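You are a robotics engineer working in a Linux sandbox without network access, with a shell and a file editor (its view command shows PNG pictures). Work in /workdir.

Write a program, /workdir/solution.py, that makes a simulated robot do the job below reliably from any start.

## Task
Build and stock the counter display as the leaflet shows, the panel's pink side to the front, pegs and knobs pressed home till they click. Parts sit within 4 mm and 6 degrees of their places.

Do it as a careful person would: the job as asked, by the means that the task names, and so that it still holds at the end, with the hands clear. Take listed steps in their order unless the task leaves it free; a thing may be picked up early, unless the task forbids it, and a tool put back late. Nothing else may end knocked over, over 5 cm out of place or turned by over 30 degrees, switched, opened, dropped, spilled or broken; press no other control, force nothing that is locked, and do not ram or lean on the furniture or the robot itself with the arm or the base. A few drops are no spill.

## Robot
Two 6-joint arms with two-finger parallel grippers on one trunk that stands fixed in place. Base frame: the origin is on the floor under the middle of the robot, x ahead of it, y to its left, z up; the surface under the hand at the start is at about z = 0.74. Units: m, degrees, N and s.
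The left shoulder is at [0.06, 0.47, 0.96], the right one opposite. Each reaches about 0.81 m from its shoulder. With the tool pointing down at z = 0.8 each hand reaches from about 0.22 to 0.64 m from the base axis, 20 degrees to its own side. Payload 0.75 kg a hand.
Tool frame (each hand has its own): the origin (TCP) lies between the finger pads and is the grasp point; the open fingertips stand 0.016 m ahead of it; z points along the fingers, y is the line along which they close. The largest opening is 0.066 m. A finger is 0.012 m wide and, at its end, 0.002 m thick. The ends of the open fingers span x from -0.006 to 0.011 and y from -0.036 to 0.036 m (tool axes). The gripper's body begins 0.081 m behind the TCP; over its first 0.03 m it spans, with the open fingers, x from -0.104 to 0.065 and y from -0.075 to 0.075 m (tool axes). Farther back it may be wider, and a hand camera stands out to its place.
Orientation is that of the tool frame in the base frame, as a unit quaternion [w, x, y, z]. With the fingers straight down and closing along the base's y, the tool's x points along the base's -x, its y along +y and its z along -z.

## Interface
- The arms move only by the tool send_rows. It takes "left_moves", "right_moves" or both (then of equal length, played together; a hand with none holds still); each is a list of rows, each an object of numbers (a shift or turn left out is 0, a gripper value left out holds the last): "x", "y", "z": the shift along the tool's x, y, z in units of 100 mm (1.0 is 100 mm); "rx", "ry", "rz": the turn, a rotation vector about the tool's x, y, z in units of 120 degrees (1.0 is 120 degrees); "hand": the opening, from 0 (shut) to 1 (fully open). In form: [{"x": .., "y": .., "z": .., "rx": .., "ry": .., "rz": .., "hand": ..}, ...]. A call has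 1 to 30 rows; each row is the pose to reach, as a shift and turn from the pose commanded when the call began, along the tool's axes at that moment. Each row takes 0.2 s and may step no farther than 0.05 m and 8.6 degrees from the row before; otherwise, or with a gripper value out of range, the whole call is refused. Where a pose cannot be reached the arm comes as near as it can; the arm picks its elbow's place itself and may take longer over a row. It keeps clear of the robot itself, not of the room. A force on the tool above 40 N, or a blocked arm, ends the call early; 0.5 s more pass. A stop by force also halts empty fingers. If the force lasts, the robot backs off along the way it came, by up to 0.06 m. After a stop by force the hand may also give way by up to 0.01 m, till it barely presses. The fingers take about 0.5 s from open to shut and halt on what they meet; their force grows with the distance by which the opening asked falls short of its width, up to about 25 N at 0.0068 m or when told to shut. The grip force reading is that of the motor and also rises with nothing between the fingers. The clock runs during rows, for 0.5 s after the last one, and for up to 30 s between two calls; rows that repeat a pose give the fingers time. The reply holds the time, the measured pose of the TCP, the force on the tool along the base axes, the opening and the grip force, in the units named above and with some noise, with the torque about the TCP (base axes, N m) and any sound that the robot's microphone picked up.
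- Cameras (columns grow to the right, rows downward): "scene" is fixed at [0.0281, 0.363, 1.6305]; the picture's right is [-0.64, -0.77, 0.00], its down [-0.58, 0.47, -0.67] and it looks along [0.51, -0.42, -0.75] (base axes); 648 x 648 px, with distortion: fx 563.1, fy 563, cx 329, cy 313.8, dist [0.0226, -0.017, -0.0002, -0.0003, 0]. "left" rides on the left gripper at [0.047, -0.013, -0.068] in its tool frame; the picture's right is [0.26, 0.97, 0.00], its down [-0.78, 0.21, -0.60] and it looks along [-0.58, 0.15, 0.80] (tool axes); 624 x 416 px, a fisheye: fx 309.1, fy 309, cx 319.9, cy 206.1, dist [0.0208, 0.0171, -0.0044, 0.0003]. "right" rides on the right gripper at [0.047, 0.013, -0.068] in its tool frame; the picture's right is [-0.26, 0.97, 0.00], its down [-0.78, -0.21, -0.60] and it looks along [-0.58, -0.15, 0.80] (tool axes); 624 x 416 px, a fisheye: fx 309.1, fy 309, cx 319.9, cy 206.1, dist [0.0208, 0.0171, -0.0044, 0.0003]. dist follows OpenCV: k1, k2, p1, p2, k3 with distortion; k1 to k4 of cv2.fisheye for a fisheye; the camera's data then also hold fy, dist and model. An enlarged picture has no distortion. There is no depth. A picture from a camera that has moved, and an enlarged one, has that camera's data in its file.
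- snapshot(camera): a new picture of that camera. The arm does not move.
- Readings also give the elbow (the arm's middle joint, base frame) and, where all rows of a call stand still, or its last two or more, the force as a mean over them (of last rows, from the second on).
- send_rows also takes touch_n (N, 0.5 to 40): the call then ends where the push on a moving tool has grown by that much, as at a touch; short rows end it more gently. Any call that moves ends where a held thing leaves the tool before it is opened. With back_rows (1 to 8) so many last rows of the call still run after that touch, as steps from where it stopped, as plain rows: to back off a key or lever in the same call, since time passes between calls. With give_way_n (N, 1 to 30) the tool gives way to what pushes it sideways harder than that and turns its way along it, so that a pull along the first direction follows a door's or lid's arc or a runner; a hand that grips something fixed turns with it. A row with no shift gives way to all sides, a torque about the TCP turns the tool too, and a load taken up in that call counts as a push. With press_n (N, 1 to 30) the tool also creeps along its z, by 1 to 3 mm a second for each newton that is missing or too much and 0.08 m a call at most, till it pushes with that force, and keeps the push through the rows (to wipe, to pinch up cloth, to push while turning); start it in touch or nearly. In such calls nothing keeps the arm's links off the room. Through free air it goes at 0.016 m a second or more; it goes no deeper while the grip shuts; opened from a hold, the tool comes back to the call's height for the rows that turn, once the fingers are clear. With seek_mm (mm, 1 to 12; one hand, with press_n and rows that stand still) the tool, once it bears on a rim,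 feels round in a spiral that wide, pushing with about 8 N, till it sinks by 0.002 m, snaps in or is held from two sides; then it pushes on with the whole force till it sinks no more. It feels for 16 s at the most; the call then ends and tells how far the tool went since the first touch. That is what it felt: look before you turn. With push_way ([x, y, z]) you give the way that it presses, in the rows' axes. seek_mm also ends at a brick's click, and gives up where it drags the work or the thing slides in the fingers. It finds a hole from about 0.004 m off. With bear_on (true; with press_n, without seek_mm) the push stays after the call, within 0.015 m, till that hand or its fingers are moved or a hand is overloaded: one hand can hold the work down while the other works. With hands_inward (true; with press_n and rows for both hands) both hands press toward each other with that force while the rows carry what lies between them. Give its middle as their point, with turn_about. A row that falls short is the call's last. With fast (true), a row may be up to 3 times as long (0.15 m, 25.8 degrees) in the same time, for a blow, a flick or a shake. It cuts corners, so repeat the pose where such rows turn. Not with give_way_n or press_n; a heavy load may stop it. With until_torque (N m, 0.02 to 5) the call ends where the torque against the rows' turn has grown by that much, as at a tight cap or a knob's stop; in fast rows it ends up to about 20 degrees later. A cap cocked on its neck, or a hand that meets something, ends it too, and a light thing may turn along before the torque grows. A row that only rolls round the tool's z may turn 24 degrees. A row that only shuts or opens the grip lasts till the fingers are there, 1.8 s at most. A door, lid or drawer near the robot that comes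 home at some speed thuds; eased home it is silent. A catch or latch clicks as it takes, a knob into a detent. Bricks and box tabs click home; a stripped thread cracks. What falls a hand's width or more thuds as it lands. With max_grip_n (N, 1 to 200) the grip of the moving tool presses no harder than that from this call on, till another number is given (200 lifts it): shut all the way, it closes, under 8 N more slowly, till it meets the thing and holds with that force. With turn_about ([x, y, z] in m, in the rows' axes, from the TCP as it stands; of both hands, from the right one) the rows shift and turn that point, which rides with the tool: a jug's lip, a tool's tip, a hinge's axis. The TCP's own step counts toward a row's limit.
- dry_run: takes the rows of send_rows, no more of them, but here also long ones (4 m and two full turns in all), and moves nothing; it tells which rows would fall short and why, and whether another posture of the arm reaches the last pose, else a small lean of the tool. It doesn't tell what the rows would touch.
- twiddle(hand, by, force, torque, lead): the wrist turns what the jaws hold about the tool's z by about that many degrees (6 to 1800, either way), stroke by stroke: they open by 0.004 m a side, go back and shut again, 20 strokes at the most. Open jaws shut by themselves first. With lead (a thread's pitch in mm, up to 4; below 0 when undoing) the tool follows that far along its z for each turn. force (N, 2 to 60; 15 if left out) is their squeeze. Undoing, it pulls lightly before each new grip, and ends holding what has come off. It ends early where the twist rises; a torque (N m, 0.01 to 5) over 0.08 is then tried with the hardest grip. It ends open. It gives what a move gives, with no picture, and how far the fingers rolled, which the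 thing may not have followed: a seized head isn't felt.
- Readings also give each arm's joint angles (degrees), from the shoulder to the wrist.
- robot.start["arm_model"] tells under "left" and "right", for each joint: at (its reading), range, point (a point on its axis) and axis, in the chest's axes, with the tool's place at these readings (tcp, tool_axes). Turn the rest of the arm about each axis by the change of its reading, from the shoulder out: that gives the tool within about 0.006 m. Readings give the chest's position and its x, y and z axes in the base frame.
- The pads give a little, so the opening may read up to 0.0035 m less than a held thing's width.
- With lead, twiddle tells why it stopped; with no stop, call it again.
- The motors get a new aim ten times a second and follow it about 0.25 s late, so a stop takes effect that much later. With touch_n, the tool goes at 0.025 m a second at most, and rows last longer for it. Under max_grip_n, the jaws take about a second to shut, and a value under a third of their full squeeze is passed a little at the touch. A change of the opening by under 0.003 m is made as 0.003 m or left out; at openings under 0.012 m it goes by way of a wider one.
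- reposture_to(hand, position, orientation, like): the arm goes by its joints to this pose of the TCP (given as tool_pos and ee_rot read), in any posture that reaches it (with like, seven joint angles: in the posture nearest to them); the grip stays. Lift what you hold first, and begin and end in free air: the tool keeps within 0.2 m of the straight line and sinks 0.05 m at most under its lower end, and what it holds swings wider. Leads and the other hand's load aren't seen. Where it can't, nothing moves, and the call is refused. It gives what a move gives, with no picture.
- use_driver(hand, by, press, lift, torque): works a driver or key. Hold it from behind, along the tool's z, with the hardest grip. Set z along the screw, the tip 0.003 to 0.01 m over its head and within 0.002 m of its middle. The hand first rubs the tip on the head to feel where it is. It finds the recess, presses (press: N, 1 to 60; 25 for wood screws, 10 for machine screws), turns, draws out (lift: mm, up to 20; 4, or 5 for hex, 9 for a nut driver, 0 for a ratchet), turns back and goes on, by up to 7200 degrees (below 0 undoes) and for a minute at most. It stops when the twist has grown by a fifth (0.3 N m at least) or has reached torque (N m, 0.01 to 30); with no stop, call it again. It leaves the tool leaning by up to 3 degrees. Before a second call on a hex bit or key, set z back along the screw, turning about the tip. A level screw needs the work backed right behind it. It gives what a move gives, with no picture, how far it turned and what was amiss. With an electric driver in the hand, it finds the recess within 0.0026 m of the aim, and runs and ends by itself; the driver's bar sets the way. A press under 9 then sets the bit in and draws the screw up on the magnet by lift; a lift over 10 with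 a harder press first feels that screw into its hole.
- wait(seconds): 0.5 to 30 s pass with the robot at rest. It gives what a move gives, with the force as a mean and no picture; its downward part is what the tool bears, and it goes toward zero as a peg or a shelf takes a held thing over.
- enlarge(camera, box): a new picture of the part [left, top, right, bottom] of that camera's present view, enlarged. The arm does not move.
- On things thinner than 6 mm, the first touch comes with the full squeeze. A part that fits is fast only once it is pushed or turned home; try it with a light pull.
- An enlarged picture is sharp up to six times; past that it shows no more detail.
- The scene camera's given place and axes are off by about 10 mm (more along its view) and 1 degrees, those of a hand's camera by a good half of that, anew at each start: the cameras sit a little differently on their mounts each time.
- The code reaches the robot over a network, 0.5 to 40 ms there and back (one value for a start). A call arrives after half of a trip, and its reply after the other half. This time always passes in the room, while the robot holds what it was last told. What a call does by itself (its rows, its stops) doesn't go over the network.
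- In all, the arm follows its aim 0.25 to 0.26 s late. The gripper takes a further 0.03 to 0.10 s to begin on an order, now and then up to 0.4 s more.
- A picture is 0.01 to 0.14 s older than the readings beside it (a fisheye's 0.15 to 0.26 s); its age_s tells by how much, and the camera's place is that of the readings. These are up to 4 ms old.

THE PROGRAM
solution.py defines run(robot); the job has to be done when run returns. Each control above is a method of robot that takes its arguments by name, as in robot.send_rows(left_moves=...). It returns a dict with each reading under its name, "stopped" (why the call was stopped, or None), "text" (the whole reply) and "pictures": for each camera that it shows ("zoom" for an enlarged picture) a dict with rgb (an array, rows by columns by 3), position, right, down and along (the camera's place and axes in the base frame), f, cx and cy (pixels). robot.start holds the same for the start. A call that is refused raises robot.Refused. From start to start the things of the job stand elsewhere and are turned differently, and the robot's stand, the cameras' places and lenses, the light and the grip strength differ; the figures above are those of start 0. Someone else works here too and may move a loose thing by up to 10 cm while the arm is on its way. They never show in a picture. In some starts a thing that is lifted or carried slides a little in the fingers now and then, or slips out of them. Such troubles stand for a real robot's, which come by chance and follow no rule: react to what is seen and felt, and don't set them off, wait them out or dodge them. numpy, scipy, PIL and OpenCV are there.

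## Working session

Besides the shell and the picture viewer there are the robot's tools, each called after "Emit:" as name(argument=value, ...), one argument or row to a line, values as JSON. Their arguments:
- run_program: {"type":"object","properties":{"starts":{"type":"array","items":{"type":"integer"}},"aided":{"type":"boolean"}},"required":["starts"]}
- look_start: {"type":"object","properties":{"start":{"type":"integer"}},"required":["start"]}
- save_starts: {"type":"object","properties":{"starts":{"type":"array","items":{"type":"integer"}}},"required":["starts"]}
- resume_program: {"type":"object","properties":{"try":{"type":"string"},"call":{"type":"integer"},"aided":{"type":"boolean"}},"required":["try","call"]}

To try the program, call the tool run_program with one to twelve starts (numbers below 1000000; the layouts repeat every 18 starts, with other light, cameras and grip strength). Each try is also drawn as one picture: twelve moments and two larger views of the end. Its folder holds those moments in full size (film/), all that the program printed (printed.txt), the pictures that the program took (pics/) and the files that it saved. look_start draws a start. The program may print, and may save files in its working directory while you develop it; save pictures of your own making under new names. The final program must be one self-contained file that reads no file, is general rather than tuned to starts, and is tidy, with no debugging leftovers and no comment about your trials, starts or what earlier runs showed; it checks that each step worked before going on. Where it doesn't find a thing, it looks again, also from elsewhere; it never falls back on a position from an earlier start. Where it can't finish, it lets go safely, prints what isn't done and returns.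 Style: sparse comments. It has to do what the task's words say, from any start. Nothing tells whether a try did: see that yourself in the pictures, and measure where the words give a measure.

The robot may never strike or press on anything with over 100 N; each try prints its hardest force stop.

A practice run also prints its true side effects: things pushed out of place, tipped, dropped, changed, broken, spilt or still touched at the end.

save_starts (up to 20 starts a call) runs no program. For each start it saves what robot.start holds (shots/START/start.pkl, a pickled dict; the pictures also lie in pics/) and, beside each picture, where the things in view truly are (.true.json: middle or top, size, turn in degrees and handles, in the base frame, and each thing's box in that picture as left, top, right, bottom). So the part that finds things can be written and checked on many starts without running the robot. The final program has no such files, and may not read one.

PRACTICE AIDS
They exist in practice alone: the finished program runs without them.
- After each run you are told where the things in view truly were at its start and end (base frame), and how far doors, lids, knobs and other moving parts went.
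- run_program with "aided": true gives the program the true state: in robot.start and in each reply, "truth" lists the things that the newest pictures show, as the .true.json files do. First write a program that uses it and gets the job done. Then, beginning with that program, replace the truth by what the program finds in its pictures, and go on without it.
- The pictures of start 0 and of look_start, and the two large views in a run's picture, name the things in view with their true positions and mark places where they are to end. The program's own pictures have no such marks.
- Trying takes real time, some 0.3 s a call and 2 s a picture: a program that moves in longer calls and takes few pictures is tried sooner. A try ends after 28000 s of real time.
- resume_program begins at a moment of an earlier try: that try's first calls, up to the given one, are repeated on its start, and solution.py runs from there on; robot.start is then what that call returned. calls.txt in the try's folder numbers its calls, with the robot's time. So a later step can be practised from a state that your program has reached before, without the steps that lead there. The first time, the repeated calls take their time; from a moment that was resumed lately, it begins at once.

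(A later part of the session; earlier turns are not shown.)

```bash
cd /workdir; cat src/12_build.py
```

```text
# ---------------------------------------------------------------- building the display

SLOT_DEPTH, SLOT_SWING = 0.014, 0.8 * DEG / MM
TRIES = 8


def post_grasps():
    """Grasps from either side of a post, and a bonus for low ones across the plain faces."""
    height, tilt = grid(np.arange(-150, -9, 20), np.arange(-70, 71, 10) * DEG).T
    grasps, bonus = [], []
    for closing, along, lead, toll in ((Y, X, 3, 0), (X, Y, 7, 0.3)):
        ways = np.outer(np.sin(tilt), along) - np.outer(np.cos(tilt), Z)
        points = 3.85 * X + np.outer(height, Z) + np.outer(lead * np.sign(tilt), along)
        grasps.append(pinches(points * MM, closing, ways))
        bonus.append(np.tile(-4 * MM * height - toll, 2))
    return np.concatenate(grasps), np.concatenate(bonus)


def sheet_grasps(places, depth, most):
    """Pinches on a sheet's top edge. Where the sheet is too far away, the fingers lean across it and it swings
    in line with them as it leaves its rack. Gives the grasps before and after that, and their bonus."""
    u, tilt, swing = grid(places, np.arange(-44, 45, 4) * DEG, np.arange(0, most + 1, 1.5) * DEG).T
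    ways = np.outer(np.sin(tilt), X) - np.outer(np.cos(tilt), Z)
    tips = (np.outer(u, X) - depth * Z) * MM
    held = pinches(tips, Y, ways)
    wedge = 5 * np.cos(swing) + (depth / np.cos(tilt) + 5 * abs(np.tan(tilt))) * np.sin(swing)
    closings = np.outer(np.cos(swing), Y) - np.sin(swing)[:, None] * ways
    taken = pinches(tips + (wedge[:, None] / 2 * closings - 2.5 * Y) * MM, closings,
                    np.cos(swing)[:, None] * ways + np.outer(np.sin(swing), Y))
    return taken, held, np.tile(-15 * swing - tilt ** 2 - 0.02 * abs(u), 2)


def peg_grasps(lean):
    """Fingers across the middle of the rod, where they fit between the rails of its rack."""
    tilt, roll = grid(np.arange(-10, 31, 5) * DEG, np.arange(-16, 17, 8) * DEG).T
    ways = np.outer(np.sin(tilt), Z) - np.outer(np.cos(tilt), Y)
    grasps = pinches((np.outer(3.0 * np.tan(tilt), Z) - (0, 3.0, 23.4)) * MM, X, ways)
    return pose(rotation=spin(2, np.tile(roll, 2))) @ grasps, np.tile(-3 * (tilt - lean) ** 2 - 4 * roll ** 2, 2)


def brace_poses(u):
    """Shut fingertips against the panel's back near a hole, and a bonus for those nearest to it."""
    aside, lean, back, roll = grid((-48, -36, -24, -14, 0, 14, 24), np.arange(30, 81, 10) * DEG,
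                                   np.arange(12, 50, 6) * DEG, np.arange(0, 360, 22.5) * DEG).T
    ways = np.cos(back)[:, None] * (np.outer(np.sin(lean), X) - np.outer(np.cos(lean), Z)) - np.outer(np.sin(back), Y)
    tips = np.outer(u + aside, X) + 2.5 * Y - np.outer(HOLE_DROP + 13 * (aside == 0), Z)
    poses = frame(tips * MM, ways, Y) @ pose(rotation=spin(2, roll)) @ pose(-TIP)
    fingers = np.vstack([FINGER, FINGER * [1, -1, 1, 1]])
    pierced = panel_shape().box((u - 5, u + 5), (0, 5.5), (-HOLE_DROP - 5, 5 - HOLE_DROP))
    sunk = fingers[:, 3] - pierced.distance(apply(poses, fingers[:, :3]))
    at_tip = sunk[:, fingers[:, 2] > 0.01].max(1)
    fair = sunk.max(1) < at_tip + 0.0003
    return shifted(poses, np.outer(at_tip, Y))[fair], -0.012 * abs(aside[fair])


def card_grasps():
    """Pinches on a card's faces, beside its hole."""
    side, tilt = grid((-1, 1), np.arange(-10, 56, 5) * DEG).T
    ways = -np.outer(side * np.sin(tilt), X) - np.outer(np.cos(tilt), Z)
    return pinches((np.outer(side, 16 * X) + 3 * Z) * MM, Y, ways), np.tile(-tilt ** 2, 2)


def round_hold(part):
    """The grasps by which a tub or a knob can be put in its place, the opening for them, and its thickness."""
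    return (round_grasps(-18, 0, 50), *TUB[:2]) if part.kind == "tub" else (round_grasps(-1.5, 4, 100), *KNOB[:2])


def from_height(height, toward=np.zeros(3)):
    """Rates the directions to a camera by their rise, and by how they agree with another one."""
    return lambda ways: ways @ toward - 6 * (ways[:, 2] - height) ** 2


class Builder(Fitter):
    """The steps of the leaflet."""

    def take_stock(self):
        self.survey()
        self.tell_ends(self.pegs, (0, 0, -23), Y, PEG_DOUBT)
        self.tell_ends(self.posts, (TENON_X, 0, 0), Z, POST_DOUBT)
        for parts in (self.posts, self.pegs, self.knobs):
            parts.sort(key=lambda part: -part.position[1])
        for part in self.things:
            part.origin = part.pose

    def fit_of(self, part):
        """Where and how a part goes into the display."""
        if part in self.posts:
            side = (-1, 1)[self.posts.index(part)]
            seat = pose((side * (SOCKET_U + TENON_X), SOCKET_V, POST_HEIGHT), spin(2, np.pi * (side > 0)))
            return Fit(part, [self.base], seat, -Z, TENON_LENGTH, 3.5, (TENON_X, 0, -POST_HEIGHT - TENON_LENGTH))
        if part in self.pegs:
            seat = frame((HOLES[self.pegs.index(part)], -2.5, -HOLE_DROP), Y, Z)
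            return Fit(part, [self.panel], seat, Y, STUB, -2.5, (0, 0, STUB),
                       rolls=range(-60, 61, 15), sway=0.004, capture=0.0012)
        if part in self.cards:
            hosts = [self.panel, self.pegs[self.cards.index(part)]]
            return Hook(part, hosts, pose(-CARD_OUT * Y), Y, PEG_LENGTH - CARD_OUT, 9, (0, 0, 0), sway=0.002)
        if part in self.knobs:
            return Fit(part, [self.posts[self.knobs.index(part)]], pose(KNOB_FLAT * Z), -Z, DOWEL, 1.5,
                       (0, 0, -KNOB_FLAT), rolls=range(0, 360, 20), sway=0.001, capture=0.002)
        if part in self.tubs:
            seat = pose((WELLS[self.tubs.index(part)], WELL_V, TUB_HEIGHT - WELL_DEPTH))
            return Fit(part, [self.base], seat, -Z, WELL_DEPTH, 4, (0, 0, -TUB_HEIGHT), rolls=range(0, 360, 20))
        bottom, height = (0, PANEL_HEIGHT) if part is self.panel else (PANEL_HEIGHT, HEADER_HEIGHT)
        return Grooves(part, [*self.posts, self.base], pose((0, 0, bottom + height - POST_HEIGHT)), -Z,
                       POST_HEIGHT - bottom, 4.5, (-136, 0, -height), (136, 0, -height), spare=0.012)

    def handy(self, part):
        """Whether a tub or a knob will be easy to take to its place when the display stands."""
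        before, (grasps, opening, _) = self.belief.save(), round_hold(part)
        try:
            for other in (*self.posts, self.panel, *self.pegs, *self.cards, self.header):
                other.put(self.fit_of(other).home, variances(0, 0), self.base)
            with hidden([body for body in self.loose_parts() if body is not part]):
                self.choose(part, grasps, steepness(part, grasps), opening, 0.045 * Z, *self.fit_of(part).span(0.03),
                            least=-1.5 - part.pose[2, 2])
            return True
        except NoHold:
            return False
        finally:
            self.belief.restore(before)

    def make_ready(self):
        """Moves the tubs and knobs that would be hard to get at later."""
        for part in self.loose_parts():
            for moves in range(3):
                self.orient(part)
                if moves and part.pose[2, 2] > 0.9 or self.handy(part):
                    break
                with contextlib.suppress(NoHold):
                    self.set_aside(part)

    def stand_post(self, post):
        fit = self.fit_of(post)
        arm = self.fetch(fit, *post_grasps(), 0.038, 0.023, 0.07, 0.054, level(2, 4, 0.5, 0.5))
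        self.present(arm, fit, 0.05, from_height(0.5))
        self.enter(arm, fit, 0.8 * MM, True)
        self.drive(arm, fit, (1, 4, 8))
        self.leave(arm, fit, variances(0.2, 0.15))

    def draw_out(self, arm, foot, most):
        """Pulls a sheet up and along its slot. As the slot lets it lean further, the wrist draws its top back, so
        that it is nearly in line with the fingers when it comes free. The outstretched elbow stays as it is."""
        start, name = arm.tool.pose, arm.load.name
        swings = pose(TIP) @ pose(rotation=spin(0, np.arange(-30, 30, 0.1) * DEG)) @ pose(-TIP)
        along = -0.9 * (start[:3, 2] @ foot[:3, 0]) * foot[:3, 0]
        upright, height, lean = start, 0.0, 0.0
        for _ in range(40):
            rise = (apply(arm.tool.pose, TIP) - apply(upright, TIP))[2]
            if rise > (3.4 if arm.width < 0.0055 else 5) * SLOT_DEPTH:
                return
            height = min(height + (0.002 if rise < 1.3 * SLOT_DEPTH else 0.007), rise + 0.028)
            lean = np.clip(SLOT_SWING * (rise - 0.004), lean, most)
            upright = foot @ turn(lean * X) @ inv(foot) @ start
            q = arm.solve(shifted(upright @ swings, rise * Z + min(rise + 0.002, 1.6 * SLOT_DEPTH) * along))[0]
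            q = q[abs(q[:, 2] - arm.joints[2]).argmin()]
            way = np.sign(q - arm.joints) * (abs(q - arm.joints) > HARDLY)
            q[2], way[1:3] = arm.joints[2], (-1, -0.55)
            pull = 1.0 + 450 * (height - rise)
            self.send(arm, [arm.rest(q) + way * arm.play(q) + arm.give(q, pull * Z)])
            print("  > pull", round(pull, 1), round(lean / DEG, 1), fmt((apply(arm.tool.pose, TIP) - apply(start, TIP)) / MM), arm.width, fmt(arm.force, 0), self.peek(name))
            self.check_hold(arm)
        self.line(arm, start, 0.006)
        self.release(arm)
        raise Trouble(f"the {name} did not come up")

    def peek(self, name):
        return ""

    def take_sheet(self, sheet, fit):
        """Tips a sheet towards the robot if it leans away, pinches it and draws it out of its rack."""
        taken, held, bonus = sheet_grasps((-20, -10, 0, 10, 20), 11.5, 45)
        top, opening = pose(-fit.points[0, 2] * Z), 0.05
        rest, most = (3 * DEG, 11 * DEG) if sheet is self.panel else (1 * DEG, 0)
        for _ in range(3):
            foot = standing(*apply(sheet.pose, -top[:3, 3]), bearing(sheet.pose[:3, 0]))
            lean = min(offset(foot, sheet.pose)[3] + 0.008 / top[2, 3], rest)
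            near, goal = (foot @ turn(angle * X) @ top for angle in (lean, rest))
            arm, grasp, k = self.choose_with_room(sheet, inv(sheet.pose) @ near @ taken, bonus, opening,
                                                  0.03 * Z - 0.2 * top[2, 3] * foot[:3, 1], *fit.span(0.04), held)
            self.approach(arm, sheet, grasp, opening, level(2, 0.5, 0.3, 0.5), None, 1.3 * MM)
            self.clasp(arm, sheet, grasp, 0.005, 0.025)
            if norm((goal - near)[:3, 3]) < 0.004:
                break
            self.line(arm, shifted(arm.tool.pose, (goal - near)[:3, 3]), 0.006)
            self.release(arm)
            sheet.put(goal, variances(np.array([2, 1, 1]), np.array([3, 0.2, 0.5])), about=foot)
            if self.sight(arm.camera, sheet) < 0.5:
                raise Lost(sheet)
        else:
            raise Trouble(f"the {sheet.name} leans away")
        self.draw_out(arm, foot, most)
        sheet.local = inv(held[k])
        self.shake(arm, 2, 3)
        self.report(fit, "taken")

    def slide_sheet(self, sheet):
        fit = self.fit_of(sheet)
        if not (self.holder(sheet) or fit.engaged()):
            self.take_sheet(sheet, fit)
        _, grasps, bonus = sheet_grasps((-20, 0, 20), 11.5, 0)
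        arm = self.fetch(fit, grasps, bonus, 0.02, 0.005, 0.05, 0.026, variances(1, 0.5))
        fit.spare *= 2.5
        self.present(arm, fit, 0.026, from_height(0.35, -self.base.pose[:3, 1]), 0.2, 0.3)
        self.enter(arm, fit, 1.0 * MM, False)
        self.drive(arm, fit, (1, 3, 6), 2 * MM)
        self.leave(arm, fit, variances(0.4, 0.2), 0.02)

    def right_panel(self):
        """Notes that the panel, left alone, stands upright again."""
        foot = self.base.pose @ pose(SOCKET_V * MM * Y)
        self.panel.put(foot @ pose(PANEL_HEIGHT * MM * Z), variances(np.array([1, 0.4, 0.2]), np.array([0.5, 0.1, 0.2])),
                       self.base, foot)

    def best_brace(self, arm, poses, bonus):
        """Of the poses behind the panel, the one that suits an arm best, and its score."""
        tools = self.panel.pose @ poses
        hover = shifted(backed(tools, STAND_OFF), 0.008 * self.panel.pose[:3, 1])
        palms = self.panel.shape.distance(apply(poses, arm.palm[:, :3])) - arm.palm[:, 3]
        score = self.fitness(arm, np.stack([hover, tools], 1), 0, [self.panel, self.other(arm).load],
                             np.where(palms.min(1) > 0.012, bonus, -np.inf), 300, False)
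        return poses[score.argmax()], score.max()

    def brace(self, arm, poses, bonus):
        """Sets the shut fingertips against the back of the panel."""
        grasp, score = self.best_brace(arm, poses, bonus)
        if np.isinf(score):
            raise Trouble("no way to hold against the peg")
        print("GRASP brace", fmt(apply(grasp, TIP) / MM), fmt(grasp[:3, 2], 2), round(score, 2))
        self.travel(arm, backed(self.panel.pose @ shifted(grasp, 0.008 * Y), STAND_OFF), hand=0)
        for distance in (STAND_OFF, 0.018):
            self.line(arm, backed(self.panel.pose @ shifted(grasp, 0.008 * Y), distance))
            self.sight(arm.camera, self.panel)
        self.line(arm, self.panel.pose @ shifted(grasp, 0.006 * Y), 0.008)
        self.ease(arm, self.panel.pose @ shifted(grasp, 0.003 * Y))
        self.ease(arm, self.panel.pose @ grasp, 0.002, -2 * self.panel.pose[:3, 1], 0)
        print("  > braced", twist(offset(self.panel.pose @ grasp @ pose(TIP), arm.tool.pose @ pose(TIP))), fmt(arm.joints / DEG, 0))

    def plant_peg(self, peg):
        fit, u = self.fit_of(peg), HOLES[self.pegs.index(peg)]
        grasps = peg_grasps((22 if u == HOLES[-1] else 10) * DEG)
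        arm = self.fetch(fit, *grasps, 0.024, 0.010, 0.03, 0.02, variances(np.array([1.5, 0.7, 2.5]), np.array([0.7, 2, 0])), 0.04,
                         np.outer((1.2, -1.2, 2.4, -2.4), MM * Z))
        other, braces, now, scores = self.other(arm), brace_poses(u), arm.joints, []
        for arm.joints in arm.solve(fit.span(0)[0] @ inv(peg.local))[0]:
            scores.append(self.best_brace(other, *braces)[1])
        arm.joints = now
        self.present(arm, fit, 0.02, from_height(0.25, self.base.pose[:3, :3] @ (-2, -2, 0)), bonus=np.array(scores))
        self.enter(arm, fit, 0.6 * MM, True)
        self.brace(other, *braces)
        for _ in range(3):
            if clicked := self.press(arm, fit, 22, other):
                break
            self.line(arm, shifted(arm.tool.pose, -0.008 * fit.forward), 0.004)
            self.shake(arm, 2, 2)
            self.compare(arm, fit, both=True)
            self.ease(arm, fit.tool(0.003))
            self.ease(arm, fit.tool(0.0005))
        self.line(other, backed(shifted(other.tool.pose, 0.008 * fit.forward), STAND_OFF))
        self.right_panel()
        if not clicked:
            raise Trouble("the peg does not click")
        self.leave(arm, fit, variances(0.2, 0.8), eyes=[arm, other], leeway=3.5 * MM)

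    def hang_card(self, card):
        fit = self.fit_of(card)
        arm = self.fetch(fit, *card_grasps(), 0.017, 0.002, 0.035, 0.02, level(1.5, 2, 2, 0.5), 0.05)
        self.present(arm, fit, 0.02, from_height(0.25, self.base.pose[:3, :3] @ (-1.5, -2.5, 0)))
        self.enter(arm, fit, 0.9 * MM, False)
        for _ in range(5):
            self.ease(arm, fit.tool(-fit.depth))
            self.shake(arm, 0.4, 0.7)
            self.compare(arm, fit, 0.05)
            if abs(fit.short()) < 1.0 * MM:
                break
        fit.seat[2, 3] -= CARD_SAG * MM
        self.ease(arm, fit.tool(-fit.depth))
        self.right_panel()
        self.leave(arm, fit, variances(0.7, 3), 0.012, leeway=3 * MM)

    def fetch_round(self, fit):
        """Takes a tub or a knob up, first turning it over if no grasp suits both it and its place."""
        part, (grasps, opening, thickness) = fit.part, round_hold(fit.part)
        for _ in range(4):
            self.orient(part)
            with contextlib.suppress(NoHold):
                return self.fetch(fit, grasps, steepness(part, grasps), opening, thickness, 0.045, 0.03, variances(2, 0), 0.04)
            self.set_aside(part)
        raise Trouble(f"the {part.name} can't be brought the right way up")

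    def cap_post(self, knob):
        fit = self.fit_of(knob)
        arm = self.fetch_round(fit)
        self.present(arm, fit, 0.02, from_height(0.1), 0.12, 0.24)
        self.enter(arm, fit, 0.8 * MM, True)
        if not self.press(arm, fit, 24):
            raise Trouble("the knob does not click")
        self.leave(arm, fit, variances(0.2, 0.5), leeway=3.5 * MM)

    def place_tub(self, tub):
        fit = self.fit_of(tub)
        arm = self.fetch_round(fit)
        self.present(arm, fit, 0.02, from_height(0.5, -self.base.pose[:3, 1]), 0.14, 0.28)
        self.enter(arm, fit, 0.9 * MM, False)
        self.drive(arm, fit, (1, 3), 3 * MM)
        self.leave(arm, fit, variances(0.7, 0.5))

    def steps(self):
        """Each step's name and method. A part is named by its list and number, since the first step sorts them."""
        def on(method, parts, k=0):
            return lambda: method(parts[k])

        return [("finding the parts", self.take_stock), ("placing the base", self.bring_base),
                ("making ready", self.make_ready),
                ("right post", on(self.stand_post, self.posts, 1)), ("left post", on(self.stand_post, self.posts)),
                ("panel", on(self.slide_sheet, [self.panel])),
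                *((f"peg {k + 1}", on(self.plant_peg, self.pegs, k)) for k in range(4)),
                *((card.name, on(self.hang_card, [card])) for card in self.cards),
                ("header", on(self.slide_sheet, [self.header])),
                ("left knob", on(self.cap_post, self.knobs)), ("right knob", on(self.cap_post, self.knobs, 1)),
                *((tub.name, on(self.place_tub, [tub])) for tub in self.tubs),
                ("last look", self.inspect), ("drawing back", self.withdraw)]

    def inspect(self):
        """Looks the finished display over from the front, and tells of any part that isn't at its place."""
        middle, shots = apply(self.base.pose, (0, 0.02, 0.09)), []
        for arm in self.arms:
            self.park(self.other(arm))
            side = self.base.pose[:3, :3] @ (-0.5 * arm.sign, -1, 0.9)
            self.travel(arm, self.vantage(arm, middle, lambda ways: 6 * ways @ unit(side), 0.24, 0.34), hand=OPENING)
            shots += [self.shoot(arm.camera), self.shoot(arm.camera, middle + 0.07 * arm.sign * Y, 0.11)]
        self.review(self.base, shots)
        for part in self.mounted():
            good, share = self.review(part, shots, 0.4)
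            print("  > last", part.name, round(good), round(share, 2))
            if share < 0.2:
                print(f"the {part.name} is not seen at its place")

    def withdraw(self):
        for arm in self.arms:
            self.park(arm)

    def recover(self, regrasp):
        """Draws the load out of any fit, finds what is lost, and brings the base back if it has been moved."""
        for arm in self.arms:
            with contextlib.suppress(Lost):
                self.check_hold(arm)
            if arm.load and arm.way_out is not None:
                self.line(arm, arm.way_out, 0.006)
            arm.way_out = None
            if regrasp and arm.load and arm.load.kind in ("post", "peg", "knob", "tub"):
                self.lay_down(arm)
        for body in self.things:
            if body.lost and body.origin is not None:
                self.search(body)
        if self.base_brought and not self.base_placed(1.3):
            self.withdraw()
            with contextlib.suppress(NoHold):
                self.bring_base()

    def persist(self, step):
        """Does a step, and sets things right and tries again where it goes wrong."""
        for attempt in range(TRIES):
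            try:
                if attempt:
                    self.recover(attempt % 3 == 0)
                return step()
            except (Trouble, self.robot.Refused) as trouble:
                print(trouble)
        raise Trouble(f"given up after {TRIES} tries")

    def let_go(self):
        """Puts down what the hands hold, and draws them back."""
        for arm in self.arms:
            with contextlib.suppress(Trouble, self.robot.Refused):
                if arm.load and arm.way_out is not None:
                    self.line(arm, arm.way_out, 0.006)
                if arm.load:
                    self.lay_down(arm)
        for arm in self.arms:
            with contextlib.suppress(Trouble, self.robot.Refused):
                if arm.load:
                    self.release(arm)
                self.park(arm)


def run(robot):
    builder = Builder(robot)
    steps = builder.steps()
    for done, (_, step) in enumerate(steps):
        try:
            builder.persist(step)
        except Trouble as trouble:
            builder.let_go()
            print(f"Stopped ({trouble}). Not done:", ", ".join(name for name, _ in steps[done:]))
            return
    print("All steps of the leaflet are done.")
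```

```bash
cd /workdir; ./lg 068_start47 | awk '/STEP peg1/,/STEP peg3/' | grep -v '^#' | cut -c1-200 | head -150
```

```text
STEP peg1 t=595.0 03:38:08
GRASP peg right [0.0 -3.0 -22.9] z [0.00 -0.98 0.17] x [0.00 0.17 0.98] -0.07
   see 0334_077_r peg 0.90 229 [1.1 -0.1 -0.1][0.0 -0.3 0.0]
   see 0337_078_r peg 0.85 236 [0.1 -0.0 0.2][0.1 0.2 -0.0]
  > at peg [0.1 -0.5 0.7][-0.1 0.1 -0.2] [-20 28 112 3 31 148]
  > lift 0 [1.0 -0.1 6.3]
  > lift 0 [0.9 0.1 13.0]
  > lift 0 [-0.3 -1.1 27.3]
   see 0345_079_l base 1.00 95 [1.6 -2.4 -0.6][-0.0 -0.0 -0.5]
   see 0345_079_l panel 0.69 57 [-0.7 0.9 0.2][-0.1 0.2 -0.0]
   see 0345_079_l peg 0.86 88 [-0.1 5.3 0.6][0.2 -0.1 0.0]
   see 0346_080_r peg 0.82 136 [0.1 0.3 1.4][-0.0 0.6 0.1]
   see 0345_079_l peg 0.86 88 [-0.7 5.6 0.7][0.0 -0.4 0.7]
   see 0346_080_r peg 0.79 141 [0.5 -0.2 1.3][-0.4 0.8 0.6]
   see 0345_079_l peg 0.89 94 [-0.5 14.1 0.6][0.0 -0.4 -0.2]
   see 0346_080_r peg 0.81 142 [0.3 -0.0 1.2][-0.2 0.7 0.3]
  > regarded peg aside [0.0 0.2 9.3] gaps [20.3] sd [0.61 1.18 0.51] tilt [-0.0 0.8 0.2]
   see 0349_081_l panel 0.60 117 [-1.0 0.9 1.0][-0.1 -0.1 0.2]
   see 0349_081_l peg 0.93 154 [0.2 0.6 0.1][-0.2 -0.2 -0.3]
   see 0350_082_r panel 0.95 187 [-0.8 -0.6 0.0][0.1 -0.1 0.2]
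   see 0350_082_r peg 0.87 157 [-0.0 -0.1 0.1][0.2 -0.2 -0.3]
  > seen peg aside [0.0 -0.1 1.3] gaps [5.2] sd [0.18 0.41 0.20] tilt [-0.3 -0.0 -0.5]
  > eased peg aside [-0.0 -0.7 -2.7] gaps [4.0] sd [0.23 0.43 0.25] tilt [0.1 0.0 -0.4]
  > eased peg aside [0.0 0.2 -0.3] gaps [1.7] sd [0.25 0.44 0.27] tilt [-0.1 0.1 0.1]
  > pecked peg aside [0.0 1.4 1.8] gaps [-3.7] sd [0.30 0.47 0.31] tilt [-0.2 0.3 0.5]
   see 0354_083_l panel 0.64 98 [0.1 4.0 0.4][-1.6 0.1 0.4]
   see 0354_083_l peg 0.86 146 [0.1 0.3 0.2][0.2 -0.2 -0.0]
  > seen peg aside [0.1 1.5 1.8] gaps [-1.1] sd [0.30 0.53 0.23] tilt [-1.7 0.6 0.3]
   see 0357_084_l panel 0.12 25 [-0.1 -6.3 0.0][2.7 -0.0 0.4]
   see 0357_084_l peg 0.84 144 [-0.3 -1.3 -0.1][-0.1 -0.1 -0.0]
   see 0358_085_l base 1.00 96 [0.4 0.0 -0.2][-0.0 0.0 0.1]
   see 0358_085_l panel 0.74 52 [0.2 -4.7 -0.6][2.0 -0.1 -0.7]
   see 0358_085_l peg 0.88 91 [-0.3 0.5 -0.4][-0.2 -0.6 -0.8]
   see 0359_086_r peg 0.78 135 [0.1 -0.1 0.5][-0.1 0.5 -0.2]
   see 0358_085_l peg 0.85 89 [-0.4 0.5 -0.4][-0.2 -0.8 -0.6]
   see 0359_086_r peg 0.85 150 [0.1 0.3 0.4][0.7 1.2 9.1]
   see 0358_085_l peg 0.87 95 [-0.6 9.1 -0.8][-0.3 -0.8 2.9]
   see 0359_086_r peg 0.79 143 [0.4 0.0 0.4][0.5 1.2 3.5]
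   see 0358_085_l peg 0.88 93 [-0.6 17.7 -1.2][-0.3 -1.1 -1.1]
   see 0359_086_r peg 0.82 144 [0.2 0.0 0.5][0.2 0.9 3.9]
  > regarded peg aside [0.0 2.3 3.6] gaps [9.3] sd [0.56 1.06 0.42] tilt [2.5 -0.4 8.8]
  > seen peg aside [0.0 2.3 3.6] gaps [9.3] sd [0.56 1.06 0.42] tilt [2.5 -0.4 8.8]
  > eased peg aside [0.0 0.9 1.4] gaps [3.2] sd [0.71 1.14 0.63] tilt [-0.0 -0.1 0.1]
  > eased peg aside [-0.0 0.0 1.0] gaps [1.0] sd [0.71 1.14 0.63] tilt [-0.1 -0.1 -0.0]
  > eased peg aside [0.0 1.5 0.9] gaps [3.4] sd [0.72 1.14 0.63] tilt [0.0 0.0 0.1]
  > eased peg aside [-0.0 -0.1 -0.1] gaps [1.6] sd [0.72 1.14 0.63] tilt [-0.1 0.1 -0.0]
  > pecked peg aside [0.0 1.0 2.2] gaps [-4.1] sd [0.73 1.15 0.64] tilt [-0.1 0.2 0.2]
   see 0365_087_l panel 0.68 102 [-0.1 4.3 0.3][-1.8 -0.1 0.1]
   see 0365_087_l peg 0.88 146 [0.1 0.1 0.1][-0.5 -0.3 -0.0]
  > seen peg aside [0.1 0.9 2.3] gaps [-0.5] sd [0.40 0.96 0.27] tilt [-2.1 0.9 0.3]
   see 0368_088_l panel 0.63 133 [-0.7 -4.1 -0.2][2.1 -0.1 -0.1]
   see 0368_088_l peg 0.86 135 [0.3 0.9 -0.2][-1.3 0.2 -0.2]
   see 0369_089_r panel 0.82 143 [0.8 -0.0 -0.5][-0.1 -0.1 0.1]
   see 0369_089_r peg 0.92 178 [0.4 -0.0 0.2][-0.6 0.3 0.0]
  > seen peg aside [0.0 1.4 3.8] gaps [9.7] sd [0.19 0.40 0.20] tilt [0.3 -0.8 0.3]
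  > eased peg aside [-0.0 0.3 2.9] gaps [2.2] sd [0.23 0.42 0.24] tilt [-0.3 -0.4 0.4]
  > eased peg aside [-0.0 0.6 2.3] gaps [1.6] sd [0.25 0.43 0.26] tilt [-0.3 0.2 0.2]
  > eased peg aside [-0.0 -2.4 -5.5] gaps [3.4] sd [0.27 0.44 0.28] tilt [0.3 0.2 -1.2]
  > eased peg aside [-0.0 -1.7 -2.9] gaps [3.1] sd [0.30 0.45 0.30] tilt [0.0 0.0 -0.4]
  > pecked peg aside [-0.0 -0.0 0.2] gaps [-3.0] sd [0.35 0.49 0.36] tilt [0.0 -0.0 -0.2]
   see 0375_090_l panel 0.63 97 [-0.0 4.3 0.0][-1.8 0.1 0.2]
   see 0375_090_l peg 0.88 149 [0.0 0.2 -0.1][-0.8 -0.0 0.1]
  > seen peg aside [0.0 -0.1 0.4] gaps [0.4] sd [0.30 0.53 0.23] tilt [-2.4 0.7 -0.1]
GRASP brace [-93.0 5.7 -31.0] [0.70 -0.59 -0.40] -0.16
   see 0379_091_l panel 0.76 105 [-0.6 -0.8 -1.2][0.0 0.1 -0.2]
   see 0381_092_l panel 0.41 78 [-0.1 0.1 -0.1][-0.0 -0.0 -0.0]
  > braced [-0.2 -1.5 -1.0][0.1 0.1 0.4] [26 49 71 59 90 -38]
  > press 2.0 2.0 [0.1 0.3 -0.0] [-0.4 -0.3 0.2] [14 29 -1] [16 -6 -6]
  > press 4.5 4.5 [0.5 0.6 -0.9] [-0.8 0.4 0.5] [9 26 6] [10 -4 -3]
  > press 7.0 7.0 [0.7 0.7 -0.8] [-1.0 0.3 0.6] [-22 -28 -4] [19 -5 -4]
  > press 9.5 9.5 [2.7 2.6 -0.3] [-0.9 0.2 1.0] [-3 8 6] [6 1 -3]
  > press 12.0 12.0 [3.1 1.7 -0.5] [-0.8 0.2 1.2] [1 24 -3] [19 -4 -3]
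  > press 14.5 14.5 [3.2 1.1 -0.6] [-1.0 0.5 1.0] [-7 10 -4] [15 -3 -3]
  > press 17.0 17.0 [5.5 -0.0 -0.2] [-2.1 0.4 1.5] [-0 22 -0] [17 -2 -2]
   see 0410_093_r panel 0.96 114 [0.3 -0.0 -0.0][0.0 -0.0 0.3]
   see 0410_093_r peg 0.94 230 [3.1 -2.1 -0.3][-1.5 -0.2 -0.3]
  > left peg 230 [1.4 0.0 -0.3][-1.3 -0.2 -0.0]
CHECKPOINT peg1 410
STEP peg2 t=709.0 03:40:27
GRASP peg right [0.0 -3.0 -22.9] z [0.00 -0.98 0.17] x [0.00 0.17 0.98] -0.16
   see 0413_094_r peg 0.88 224 [1.3 -0.0 -0.6][0.2 -0.2 0.0]
   see 0417_095_r peg 0.88 245 [-0.1 -0.1 0.4][0.2 0.0 0.0]
  > at peg [1.7 1.3 -0.1][-0.2 0.5 0.4] [-13 26 115 2 29 155]
  > lift 0 [2.3 0.3 8.6]
  > lift 0 [-2.4 0.4 14.4]
  > lift 0 [1.3 0.9 30.6]
   see 0433_096_l base 0.98 160 [1.6 0.2 -0.3][0.0 0.1 0.1]
   see 0433_096_l panel 0.59 62 [-0.0 0.0 0.6][0.0 0.2 -0.2]
   see 0433_096_l peg 0.90 101 [-0.9 1.6 0.6][0.2 0.1 0.3]
   see 0434_097_r peg 0.96 151 [0.4 0.2 0.6][-0.2 0.5 0.0]
   see 0433_096_l peg 0.93 104 [-1.3 1.7 0.7][0.1 -0.0 0.6]
   see 0434_097_r peg 0.95 148 [0.8 0.1 0.5][-0.0 0.7 -1.1]
   see 0433_096_l peg 0.91 98 [-1.2 10.3 0.6][0.1 -0.0 0.5]
   see 0434_097_r peg 0.94 146 [0.8 0.2 0.4][0.1 0.7 0.3]
  > regarded peg aside [0.1 3.6 3.9] gaps [21.6] sd [0.51 0.92 0.39] tilt [0.2 0.7 0.7]
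   see 0437_098_l panel 0.71 99 [0.0 0.2 1.5][-0.1 -0.0 0.0]
   see 0437_098_l peg 0.84 149 [0.2 0.8 0.0][-0.0 -0.4 -0.0]
   see 0438_099_r panel 0.96 128 [-1.5 -0.8 0.3][0.1 -0.0 0.1]
   see 0438_099_r peg 0.88 149 [-0.2 -0.1 -0.0][-0.0 -0.4 -0.1]
  > seen peg aside [0.0 1.7 1.6] gaps [6.3] sd [0.17 0.40 0.19] tilt [-0.2 -0.9 0.1]
  > eased peg aside [-0.0 -0.2 -0.8] gaps [3.5] sd [0.25 0.44 0.26] tilt [0.1 -0.1 0.1]
  > eased peg aside [0.0 0.5 1.0] gaps [1.6] sd [0.27 0.46 0.29] tilt [0.1 -0.0 0.0]
  > eased peg aside [0.0 0.7 -0.9] gaps [4.6] sd [0.30 0.47 0.31] tilt [0.2 -0.5 0.2]
  > eased peg aside [0.0 0.3 1.0] gaps [1.4] sd [0.32 0.48 0.33] tilt [-0.1 0.4 -0.1]
  > pecked peg aside [0.0 1.9 1.3] gaps [-2.8] sd [0.35 0.50 0.36] tilt [0.1 0.0 0.4]
   see 0444_100_l panel 0.67 79 [0.1 2.3 0.5][-1.0 0.0 0.0]
   see 0444_100_l peg 0.93 166 [0.1 -0.2 0.0][0.2 -0.1 -0.0]
  > seen peg aside [0.0 2.1 1.0] gaps [-0.8] sd [0.37 0.55 0.22] tilt [-0.6 0.4 0.3]
   see 0447_101_l panel 0.71 98 [-0.0 -2.3 0.0][1.0 -0.0 -0.0]
   see 0447_101_l peg 0.86 146 [0.0 0.0 -0.2][-0.1 -0.1 -0.0]
   see 0448_102_r panel 1.00 123 [-0.3 0.1 0.2][-0.0 -0.0 0.0]
   see 0448_102_r peg 0.86 153 [-0.1 -0.1 -0.1][-0.1 -0.2 0.0]
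  > seen peg aside [0.0 1.7 1.2] gaps [9.1] sd [0.17 0.29 0.18] tilt [0.6 -0.3 0.1]
  > eased peg aside [0.0 0.2 1.2] gaps [3.2] sd [0.20 0.32 0.21] tilt [-0.1 -0.0 0.1]
  > eased peg aside [-0.0 -0.3 0.1] gaps [1.2] sd [0.22 0.33 0.23] tilt [-0.2 0.3 -0.1]
  > pecked peg aside [0.0 0.2 0.5] gaps [-3.9] sd [0.27 0.36 0.28] tilt [-0.1 0.0 -0.0]
   see 0452_103_l panel 0.75 92 [-0.0 3.5 0.2][-1.5 -0.0 -0.1]
   see 0452_103_l peg 0.91 162 [0.2 -0.0 0.1][0.1 0.1 0.0]
  > seen peg aside [0.0 0.3 0.5] gaps [-1.0] sd [0.33 0.45 0.21] tilt [-1.2 0.9 -0.0]
GRASP brace [-31.0 6.4 -31.0] [0.70 -0.41 -0.59] 0.09
   see 0456_104_l panel 0.81 198 [0.3 1.1 -0.1][-0.1 -0.0 -0.1]
   see 0458_105_l panel 0.87 213 [0.2 -0.2 -0.4][-0.1 0.2 -0.1]
  > braced [-0.1 -1.1 -0.6][0.1 -0.2 0.0] [34 44 72 54 73 -2]
  > press 2.0 2.0 [-0.8 -0.0 -1.0] [-0.8 -0.5 -0.1] [10 19 -4] [19 -11 -6]
  > press 4.5 4.5 [-0.9 0.5 -0.9] [-0.9 0.7 0.8] [-17 -18 -1] [4 -1 -2]
  > press 7.0 7.0 [-0.6 0.6 -0.8] [-0.6 0.5 1.1] [4 16 -5] [11 -3 -2]
  > press 9.5 9.5 [-0.3 0.5 0.1] [-0.6 0.2 3.4] [-10 -3 -9] [-2 5 -3]
  > press 12.0 12.0 [0.3 1.8 0.8] [0.2 0.5 3.4] [-16 -8 4] [11 1 -2]
  > press 14.5 14.5 [0.4 2.0 0.3] [0.3 0.6 3.8] [-18 -7 3] [12 1 -1]
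  > press 17.0 17.0 [0.2 1.6 0.3] [0.3 0.3 5.1] [-26 -15 -1] [5 6 -1]
  > press 19.5 19.5 [0.5 1.6 0.4] [0.6 0.3 4.3] [-25 -12 1] [28 -6 -2]
  > press 22.0 22.0 [0.3 2.2 0.5] [0.8 0.4 4.7] [-1 -0 0] [-1 0 -1]
   see 0491_106_l panel 0.72 161 [0.2 -3.0 0.5][1.4 0.0 0.2]
   see 0491_106_l peg 0.91 75 [0.8 -1.6 -1.7][-0.2 -0.1 -0.0]
   see 0492_107_r panel 0.94 164 [0.1 -0.1 -0.0][0.2 -0.0 0.0]
   see 0492_107_r peg 0.88 155 [-0.1 0.1 1.3][0.0 0.4 -0.0]
  > seen peg aside [0.0 4.2 -4.5] gaps [5.4] sd [0.17 0.35 0.27] tilt [-0.1 0.2 -0.5]
  > press 2.0 2.0 [3.7 -0.7 1.2] [0.2 0.0 0.1] [-8 -8 -3] [1 -0 -1]
  > press 4.5 4.5 [6.7 -0.2 -0.9] [19.8 12.5 2.0] [-14 -13 2] [-4 2 -2]
   see 0504_108_l panel out of sight
   see 0504_108_l peg out of sight
   see 0505_109_r panel 0.99 220 [-0.0 -0.1 0.2][0.1 0.0 0.1]
   see 0505_109_r peg 0.86 144 [-0.4 1.2 0.3][0.0 -0.5 -0.0]
  > seen peg aside [-0.0 -0.3 -2.9] gaps [2.3] sd [0.21 0.67 0.64] tilt [0.4 -0.8 -1.1]
  > press 2.0 2.0 [3.8 -1.4 -0.2] [0.1 -0.0 0.3] [6 12 4] [-1 -0 -2]
  > press 4.5 4.5 [6.7 -1.4 -0.7] [19.1 14.0 0.5] [-14 -14 3] [12 -6 -2]
   see 0517_110_l panel out of sight
   see 0517_110_l peg out of sight
   see 0518_111_r panel 0.98 172 [-0.0 0.2 0.1][-0.1 0.0 -0.1]
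   see 0518_111_r peg 0.85 143 [-0.1 0.5 0.0][-0.3 0.0 0.0]
```

```bash
cd /workdir; ls runs/068_start47 runs/068_start47/film; tail -c 3500 runs/068_start47/printed.txt; ./lg 068_start47 | grep -n -E "left |last " | grep '>' | cut -c1-200
```

```text
runs/068_start47:
blacktub.pkl
bluecard.pkl
calls.txt
drawingback.pkl
film
film.png
findingtheparts.pkl
greentub.pkl
header.pkl
lastlook.pkl
leftknob.pkl
leftpost.pkl
log.txt
makingready.pkl
moves.pkl
orangetub.pkl
ov
panel.pkl
peg1.pkl
peg2.pkl
peg3.pkl
peg4.pkl
pics
placingthebase.pkl
printed.txt
purplecard.pkl
redcard.pkl
rightknob.pkl
rightpost.pkl
solution.py
sv.pkl
yellowcard.pkl

runs/068_start47/film:
00_0s.png
01_42s.png
02_122s.png
03_181s.png
04_288s.png
05_434s.png
06_677s.png
07_930s.png
08_1150s.png
09_1353s.png
10_1669s.png
11_1939s.png
True
271:  > left post 362 [0.1 -0.0 1.1][-0.0 0.0 -0.1]
387:  > left post 267 [-0.1 0.2 0.0][0.1 0.1 0.1]
523:  > left panel 265 [0.1 -0.2 -1.1][0.2 -0.1 0.0]
664:  > left peg 230 [1.4 0.0 -0.3][-1.3 -0.2 -0.0]
1177:  > left peg 185 [0.3 -0.1 -0.4][-2.1 0.0 -0.0]
1268:  > left peg 214 [0.1 -0.1 -0.5][-1.2 -0.2 -0.0]
1357:  > left peg 187 [0.1 0.1 -0.2][0.2 -0.0 -0.0]
1421:  > left red card 71 [0.1 -0.6 -0.4][-1.0 -3.4 1.0]
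1490:  > left yellow card 79 [-0.4 -0.7 -0.6][1.1 -1.0 -0.1]
1568:  > left blue card 107 [-0.3 0.3 -0.8][1.0 -2.1 -1.0]
1627:  > left purple card 282 [-0.1 -0.4 0.8][1.1 0.4 0.5]
1734:  > left header 237 [-0.0 -0.0 -1.4][0.0 -0.1 0.0]
1817:  > left knob 77 [0.3 -0.4 0.8][-0.0 -0.2 -0.0]
1884:  > left knob 99 [-0.7 0.1 0.7][0.5 -0.2 0.0]
1946:  > left black tub 157 [-0.3 -0.3 -0.6][0.2 -0.1 0.0]
2002:  > left orange tub 148 [-0.1 -0.7 0.4][0.5 -0.4 0.0]
2062:  > left green tub 157 [0.2 -0.1 -0.4][-0.4 0.3 -0.0]
2078:  > last panel 398 0.97
2083:  > last header 644 0.83
2088:  > last post 88 0.84
2093:  > last post 290 0.85
2098:  > last peg 260 0.89
2103:  > last peg 395 0.91
2108:  > last peg 388 0.89
2113:  > last peg 220 0.9
2118:  > last red card 337 0.87
2123:  > last yellow card 595 0.86
2128:  > last blue card 558 0.8
2133:  > last purple card 415 0.86
2138:  > last knob 0 0.0
2144:  > last knob 36 0.84
2149:  > last black tub 441 0.9
2154:  > last orange tub 345 0.8
2159:  > last green tub 452 0.94
```

```bash
cd /workdir; cat dev/harness.py; ./lg 068_start47 | sed -n 2090,2146p | cut -c1-160; ls runs/068_start47/ov | tail -5
```

```text
from lib import *
import lib,os,traceback
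from log import Logged
def fmt(v,k=1): return '['+' '.join('%.*f'%(k,x) for x in np.ravel(v))+']'
def twist(t): return fmt(t[:3]/MM)+fmt(t[3:]/DEG)
lib.fmt=fmt;lib.twist=twist
def dev(cls):
    class Dev(cls):
        quiet=False
        def identify(s,*a,**k):
            s.quiet=True
            try: return cls.identify(s,*a,**k)
            finally: s.quiet=False
        def tell_ends(s,bodies,*a):
            old=s.review;S=[]
            def review(b,*a): r=old(b,*a);S.append(r);return r
            s.review=review;before=bodies[0].pose
            try: cls.tell_ends(s,bodies,*a)
            finally: del s.review
            s.robot.note('ends',bodies[0].name,fmt(np.mean(np.reshape(S,(2,-1,2)),1),2),twist(offset(before,bodies[0].pose)))
        def survey(s):
            s.kept=[]
            try: return cls.survey(s)
            finally:
                if not os.path.exists('sv.pkl'): pickle.dump((s.robot.start,[None,None]+s.kept),open('sv.pkl','wb'))
                s.kept=None
        def picture(s,camera,*a):
            p=cls.picture(s,camera,*a)
            if getattr(s,'kept',None) is not None and len(s.kept)<10: s.kept.append((camera.name,p,Shot(None,None,s.arms).stance))
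            return p
        def find_all(s,shots):
            cls.find_all(s,shots)
            if any(b.lost for b in s.things): s.robot.note('missing:',[b.name for b in s.things if b.lost])
        def send(s,arm,commands,hand=None,**o):
            import inspect
            q0,c0=arm.joints,arm.refine(arm.joints,arm.command);r=cls.send(s,arm,commands,hand,**o)
            with open('moves.pkl','ab') as f: pickle.dump((s.robot.n+s.robot.before,arm.side,[x.function for x in inspect.stack(0)[1:4]],q0,c0,np.array(commands),arm.joints,arm.weight(arm.joints),r,arm.load and arm.load.name,arm.drift,arm.stick),f)
            return r
        def study(s,shot,body,least=.5):
            if s.quiet: return cls.study(s,shot,body,least)
            before=inv(shot.camera.pose)@body.pose;got=[];old=lib.match
            def spy(*a):
                r=old(*a);got.append(r);return r
            lib.match=spy
            try: r=cls.study(s,shot,body,least)
            finally: lib.match=old
            n=s.robot.n+s.robot.before;os.makedirs('ov',exist_ok=True)
            if not hasattr(shot,'im'): shot.im=(np.clip(shot.view.rgb,0,1)[...,::-1]**.8*255).astype(np.uint8).copy();shot.name='ov/%04d_%03d_%s.jpg'%(n,len(os.listdir('ov')),shot.camera.name[0])
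            if got and got[0]:
                sg=got[0][5];k=shot.view.focal[0]/sg.view.focal[0]
                for u,g in zip((sg.pixels+.5)*k-.5,sg.good):
                    cv2.circle(shot.im,(int(round(u[0])),int(round(u[1]))),1,(0,255,0) if g>.4 else (0,0,255),-1)
                s.robot.note('   see',shot.name[3:-4],body.name,'%.2f %d'%r,twist(got[0][4]))
            else: s.robot.note('   see',shot.name[3:-4],body.name,'out of sight')
            cv2.imwrite(shot.name,shot.im,[cv2.IMWRITE_JPEG_QUALITY,92]);return r
    return Dev
def checkpoint(job,name):
    r=job.robot;job.robot=None;c=job.__class__;job.__class__=Finder
    for k,v in job.lenses.items():
        v.rgb=v.hsv=v.likeness=v.colour=None
    with open(name+'.pkl','wb') as f: pickle.dump((job,r.n+r.before),f)
    job.robot=r;job.__class__=c;r.note('CHECKPOINT',name,r.n+r.before)
def reshape(job):
    fresh={'base':base_shape,'panel':panel_shape,'header':header_shape,'post':post_shape,'peg':peg_shape,'knob':knob_shape if job.knobs[0].parent else ball_shape}
    for b in job.things:
        kind=b.name.split()[-1]
        ball=b.shape.roughness>.0007
        b.shape=(BALL if ball else knob_shape()) if kind=='knob' else fresh[kind]() if kind in fresh else (card_shape if kind=='card' else tub_shape)(b.name.split()[0]);b.beads=b.shape.beads()
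    for b in job.things+job.fixtures: b.kind=b.name.split()[-1]
    job.base_brought=job.base_brought or job.base_placed(1.3)
    for b in job.things:
        if not hasattr(b,'origin'): b.origin,b.lost=b.pose,False
    for a in job.arms:
        a.palm=palm_beads(a.sign)
        for k,v in (('stick',np.zeros(6)),('way_out',None),('opening',.04),('held_width',a.width)):
            if not hasattr(a,k): setattr(a,k,v)
    for b in job.fixtures: b.shape.shiny=False
    for b,n in zip(job.fixtures,('sheet rack','post rack','card rack','peg rack','knob rack')):
        if b.name=='rack': b.name=n
        if b.name=='peg rack': b.shape=rack_shape(84,13,12)
    if job.panel.parent is None and job.panel.position[0]>.7 and abs(job.panel.pose[0,2]+.03)>.03:
        h=job.header.pose;job.panel.put(standing(*apply(h,(0,.053,0))[:2],h[2,3]-.05,bearing(h[:3,0]))@turn(2*DEG*X)@pose(.132*Z),level(1,.3,.5,.5),job.header);job.panel.attach(None)
    if hasattr(job,'prepare'): job.prepare()
def begin(robot,cls,resume=None):
    robot=Logged(robot);lib.print=robot.note;cls=dev(cls)
    if resume is None: return cls(robot)
    job,n=pickle.load(open('/workdir/runs/'+resume+'.pkl','rb'));job.__class__=cls;job.robot=robot;robot.before=n;robot.n=0
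    reshape(job);return job
def where(job,bodies=None):
    print(' '.join('%s%s'%(b.name[:5],np.round(b.position,3).tolist()) for b in bodies or job.things).replace(', ',','))
def gather(job,arm,target,dirs,radii,bodies,out,near=.11,far=.2):
    for d in dirs:
        d=unit(d)
        try: job.travel(arm,job.vantage(arm,[target],lambda ways:8*ways@d,near,far,skip=bodies),hand=OPENING)
        except Trouble as e: print(e);continue
        for r in radii:
            p=job.picture(arm.camera,None if r is None else target,r)
            out.append((p,job.gains[arm.side],[inv(arm.camera.pose)@b.pose for b in bodies],arm.camera.pose))
    return out

def which(robot,names):
    """the checkpoint whose joints are those of this start"""
    def far(n):
        job=pickle.load(open('/workdir/runs/'+n+'.pkl','rb'))[0]
        return sum(abs(np.delete(robot.start[a.side+'_joint angles'],2)*DEG*a.mirror-a.joints).sum() for a in job.arms)
    return min(names,key=far)
def steps(job,todo):
    for name,f,*a in todo:
        name=name.replace(' ','');job.robot.note('STEP',name,'t=%s'%job.robot.last.get('t'),time.strftime('%H:%M:%S'))
        try: job.persist(f,*a)
        except Exception:
            job.robot.note(traceback.format_exc());print('FAILED',name,traceback.format_exc().splitlines()[-1]);return False
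        checkpoint(job,name)
    return True
def remaining(job,after):
    todo=job.steps();return todo[[t[0].replace(' ','') for t in todo].index(after.split('/')[-1])+1:]
def peeking(w):
    def tr(name):
        p=w.robot.snapshot(camera='scene');return str([[v for k,v in t.items() if k in('centre','yaw','tilt','foot_top_z')] for t in p.get('truth',[]) if name in t['name']])
    w.__class__.peek=lambda s,name:tr(name)
   see 1241_258_l post 0.87 77 [-0.2 0.2 -0.1][0.0 0.0 0.0]
   see 1241_259_r post 0.79 64 [0.2 0.0 -0.1][-0.0 -0.1 -0.0]
   see 1241_260_r post 0.86 76 [-0.3 -0.2 0.1][-0.1 -0.2 0.0]
  > last post 290 0.85
   see 1241_257_l peg 0.85 60 [0.7 -0.8 -0.1][0.6 0.5 0.1]
   see 1241_258_l peg 0.98 91 [-0.3 0.6 0.2][0.2 0.1 -0.0]
   see 1241_259_r peg 0.87 47 [-0.0 -0.2 -0.3][0.4 -0.2 -0.0]
   see 1241_260_r peg 0.85 61 [0.0 0.4 0.2][0.2 -0.1 -0.0]
  > last peg 260 0.89
   see 1241_257_l peg 0.81 70 [-0.1 -0.0 -0.1][-0.2 0.4 -0.0]
   see 1241_258_l peg 0.97 114 [-0.1 0.2 -0.1][0.5 0.5 -0.0]
   see 1241_259_r peg 0.85 79 [0.0 -0.1 0.1][-0.0 1.0 0.0]
   see 1241_260_r peg 0.95 131 [0.2 0.2 0.2][0.2 0.2 0.0]
  > last peg 395 0.91
   see 1241_257_l peg 0.80 67 [-0.5 -0.4 -0.5][0.7 0.7 -0.0]
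   see 1241_258_l peg 0.95 129 [0.0 0.4 0.1][0.6 0.8 0.0]
   see 1241_259_r peg 0.90 76 [0.1 -0.2 0.1][0.1 1.2 0.0]
   see 1241_260_r peg 0.90 114 [0.3 0.0 0.2][0.3 0.6 0.0]
  > last peg 388 0.89
   see 1241_257_l peg 0.84 11 [-1.1 0.5 0.2][0.0 0.0 -0.0]
   see 1241_258_l peg 0.91 150 [-0.6 -0.4 -0.9][-0.4 0.2 -0.0]
   see 1241_259_r peg 0.88 58 [-0.7 -0.6 -0.4][0.2 0.3 -0.1]
   see 1241_260_r peg out of sight
  > last peg 220 0.9
   see 1241_257_l red card 0.91 70 [0.5 -0.2 -0.2][7.1 -2.4 2.4]
   see 1241_258_l red card 0.90 172 [0.4 0.1 0.2][-0.0 -0.2 0.2]
   see 1241_259_r red card 0.77 81 [-0.6 -0.6 0.6][-0.3 0.2 0.1]
   see 1241_260_r red card 0.90 13 [0.0 -0.3 -0.1][-0.3 -0.0 0.0]
  > last red card 337 0.87
   see 1241_257_l yellow card 0.89 120 [0.1 -1.3 0.4][-0.2 1.2 1.3]
   see 1241_258_l yellow card 0.81 205 [0.1 -0.3 0.7][-0.1 -0.1 0.3]
   see 1241_259_r yellow card 0.85 114 [0.6 0.1 -0.1][-0.1 0.3 0.3]
   see 1241_260_r yellow card 0.91 154 [0.9 0.3 0.2][-0.2 0.3 0.2]
  > last yellow card 595 0.86
   see 1241_257_l blue card 0.83 109 [-1.1 -0.3 0.5][0.0 -1.3 -0.4]
   see 1241_258_l blue card 0.82 171 [-0.2 -0.6 0.9][0.1 0.1 0.1]
   see 1241_259_r blue card 0.87 130 [0.7 -0.3 0.6][0.0 0.3 0.4]
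   see 1241_260_r blue card 0.71 146 [0.3 -0.1 0.7][-0.2 0.3 0.3]
  > last blue card 558 0.8
   see 1241_257_l purple card 0.75 86 [-0.4 -0.0 0.0][0.9 0.0 -0.7]
   see 1241_258_l purple card 0.87 152 [-0.2 -0.4 1.3][-0.0 0.1 0.5]
   see 1241_259_r purple card 0.93 69 [0.3 0.1 0.1][-0.0 0.2 0.2]
   see 1241_260_r purple card 0.90 106 [0.0 0.1 0.5][-0.1 0.0 0.1]
  > last purple card 415 0.86
   see 1241_257_l knob out of sight
   see 1241_258_l knob out of sight
   see 1241_259_r knob out of sight
   see 1241_260_r knob out of sight
  > last knob 0 0.0
the knob is not seen at its place
   see 1241_257_l knob out of sight
   see 1241_258_l knob out of sight
   see 1241_259_r knob 0.84 36 [0.6 0.7 0.5][-0.2 0.1 0.1]
   see 1241_260_r knob out of sight
  > last knob 36 0.84
   see 1241_257_l black tub 0.89 95 [-0.4 1.0 -0.7][0.6 -1.9 -0.0]
   see 1241_258_l black tub 0.85 156 [-0.2 0.3 -0.4][-0.2 -0.3 -0.0]
1232_256_r.jpg
1241_257_l.jpg
1241_258_l.jpg
1241_259_r.jpg
1241_260_r.jpg
```

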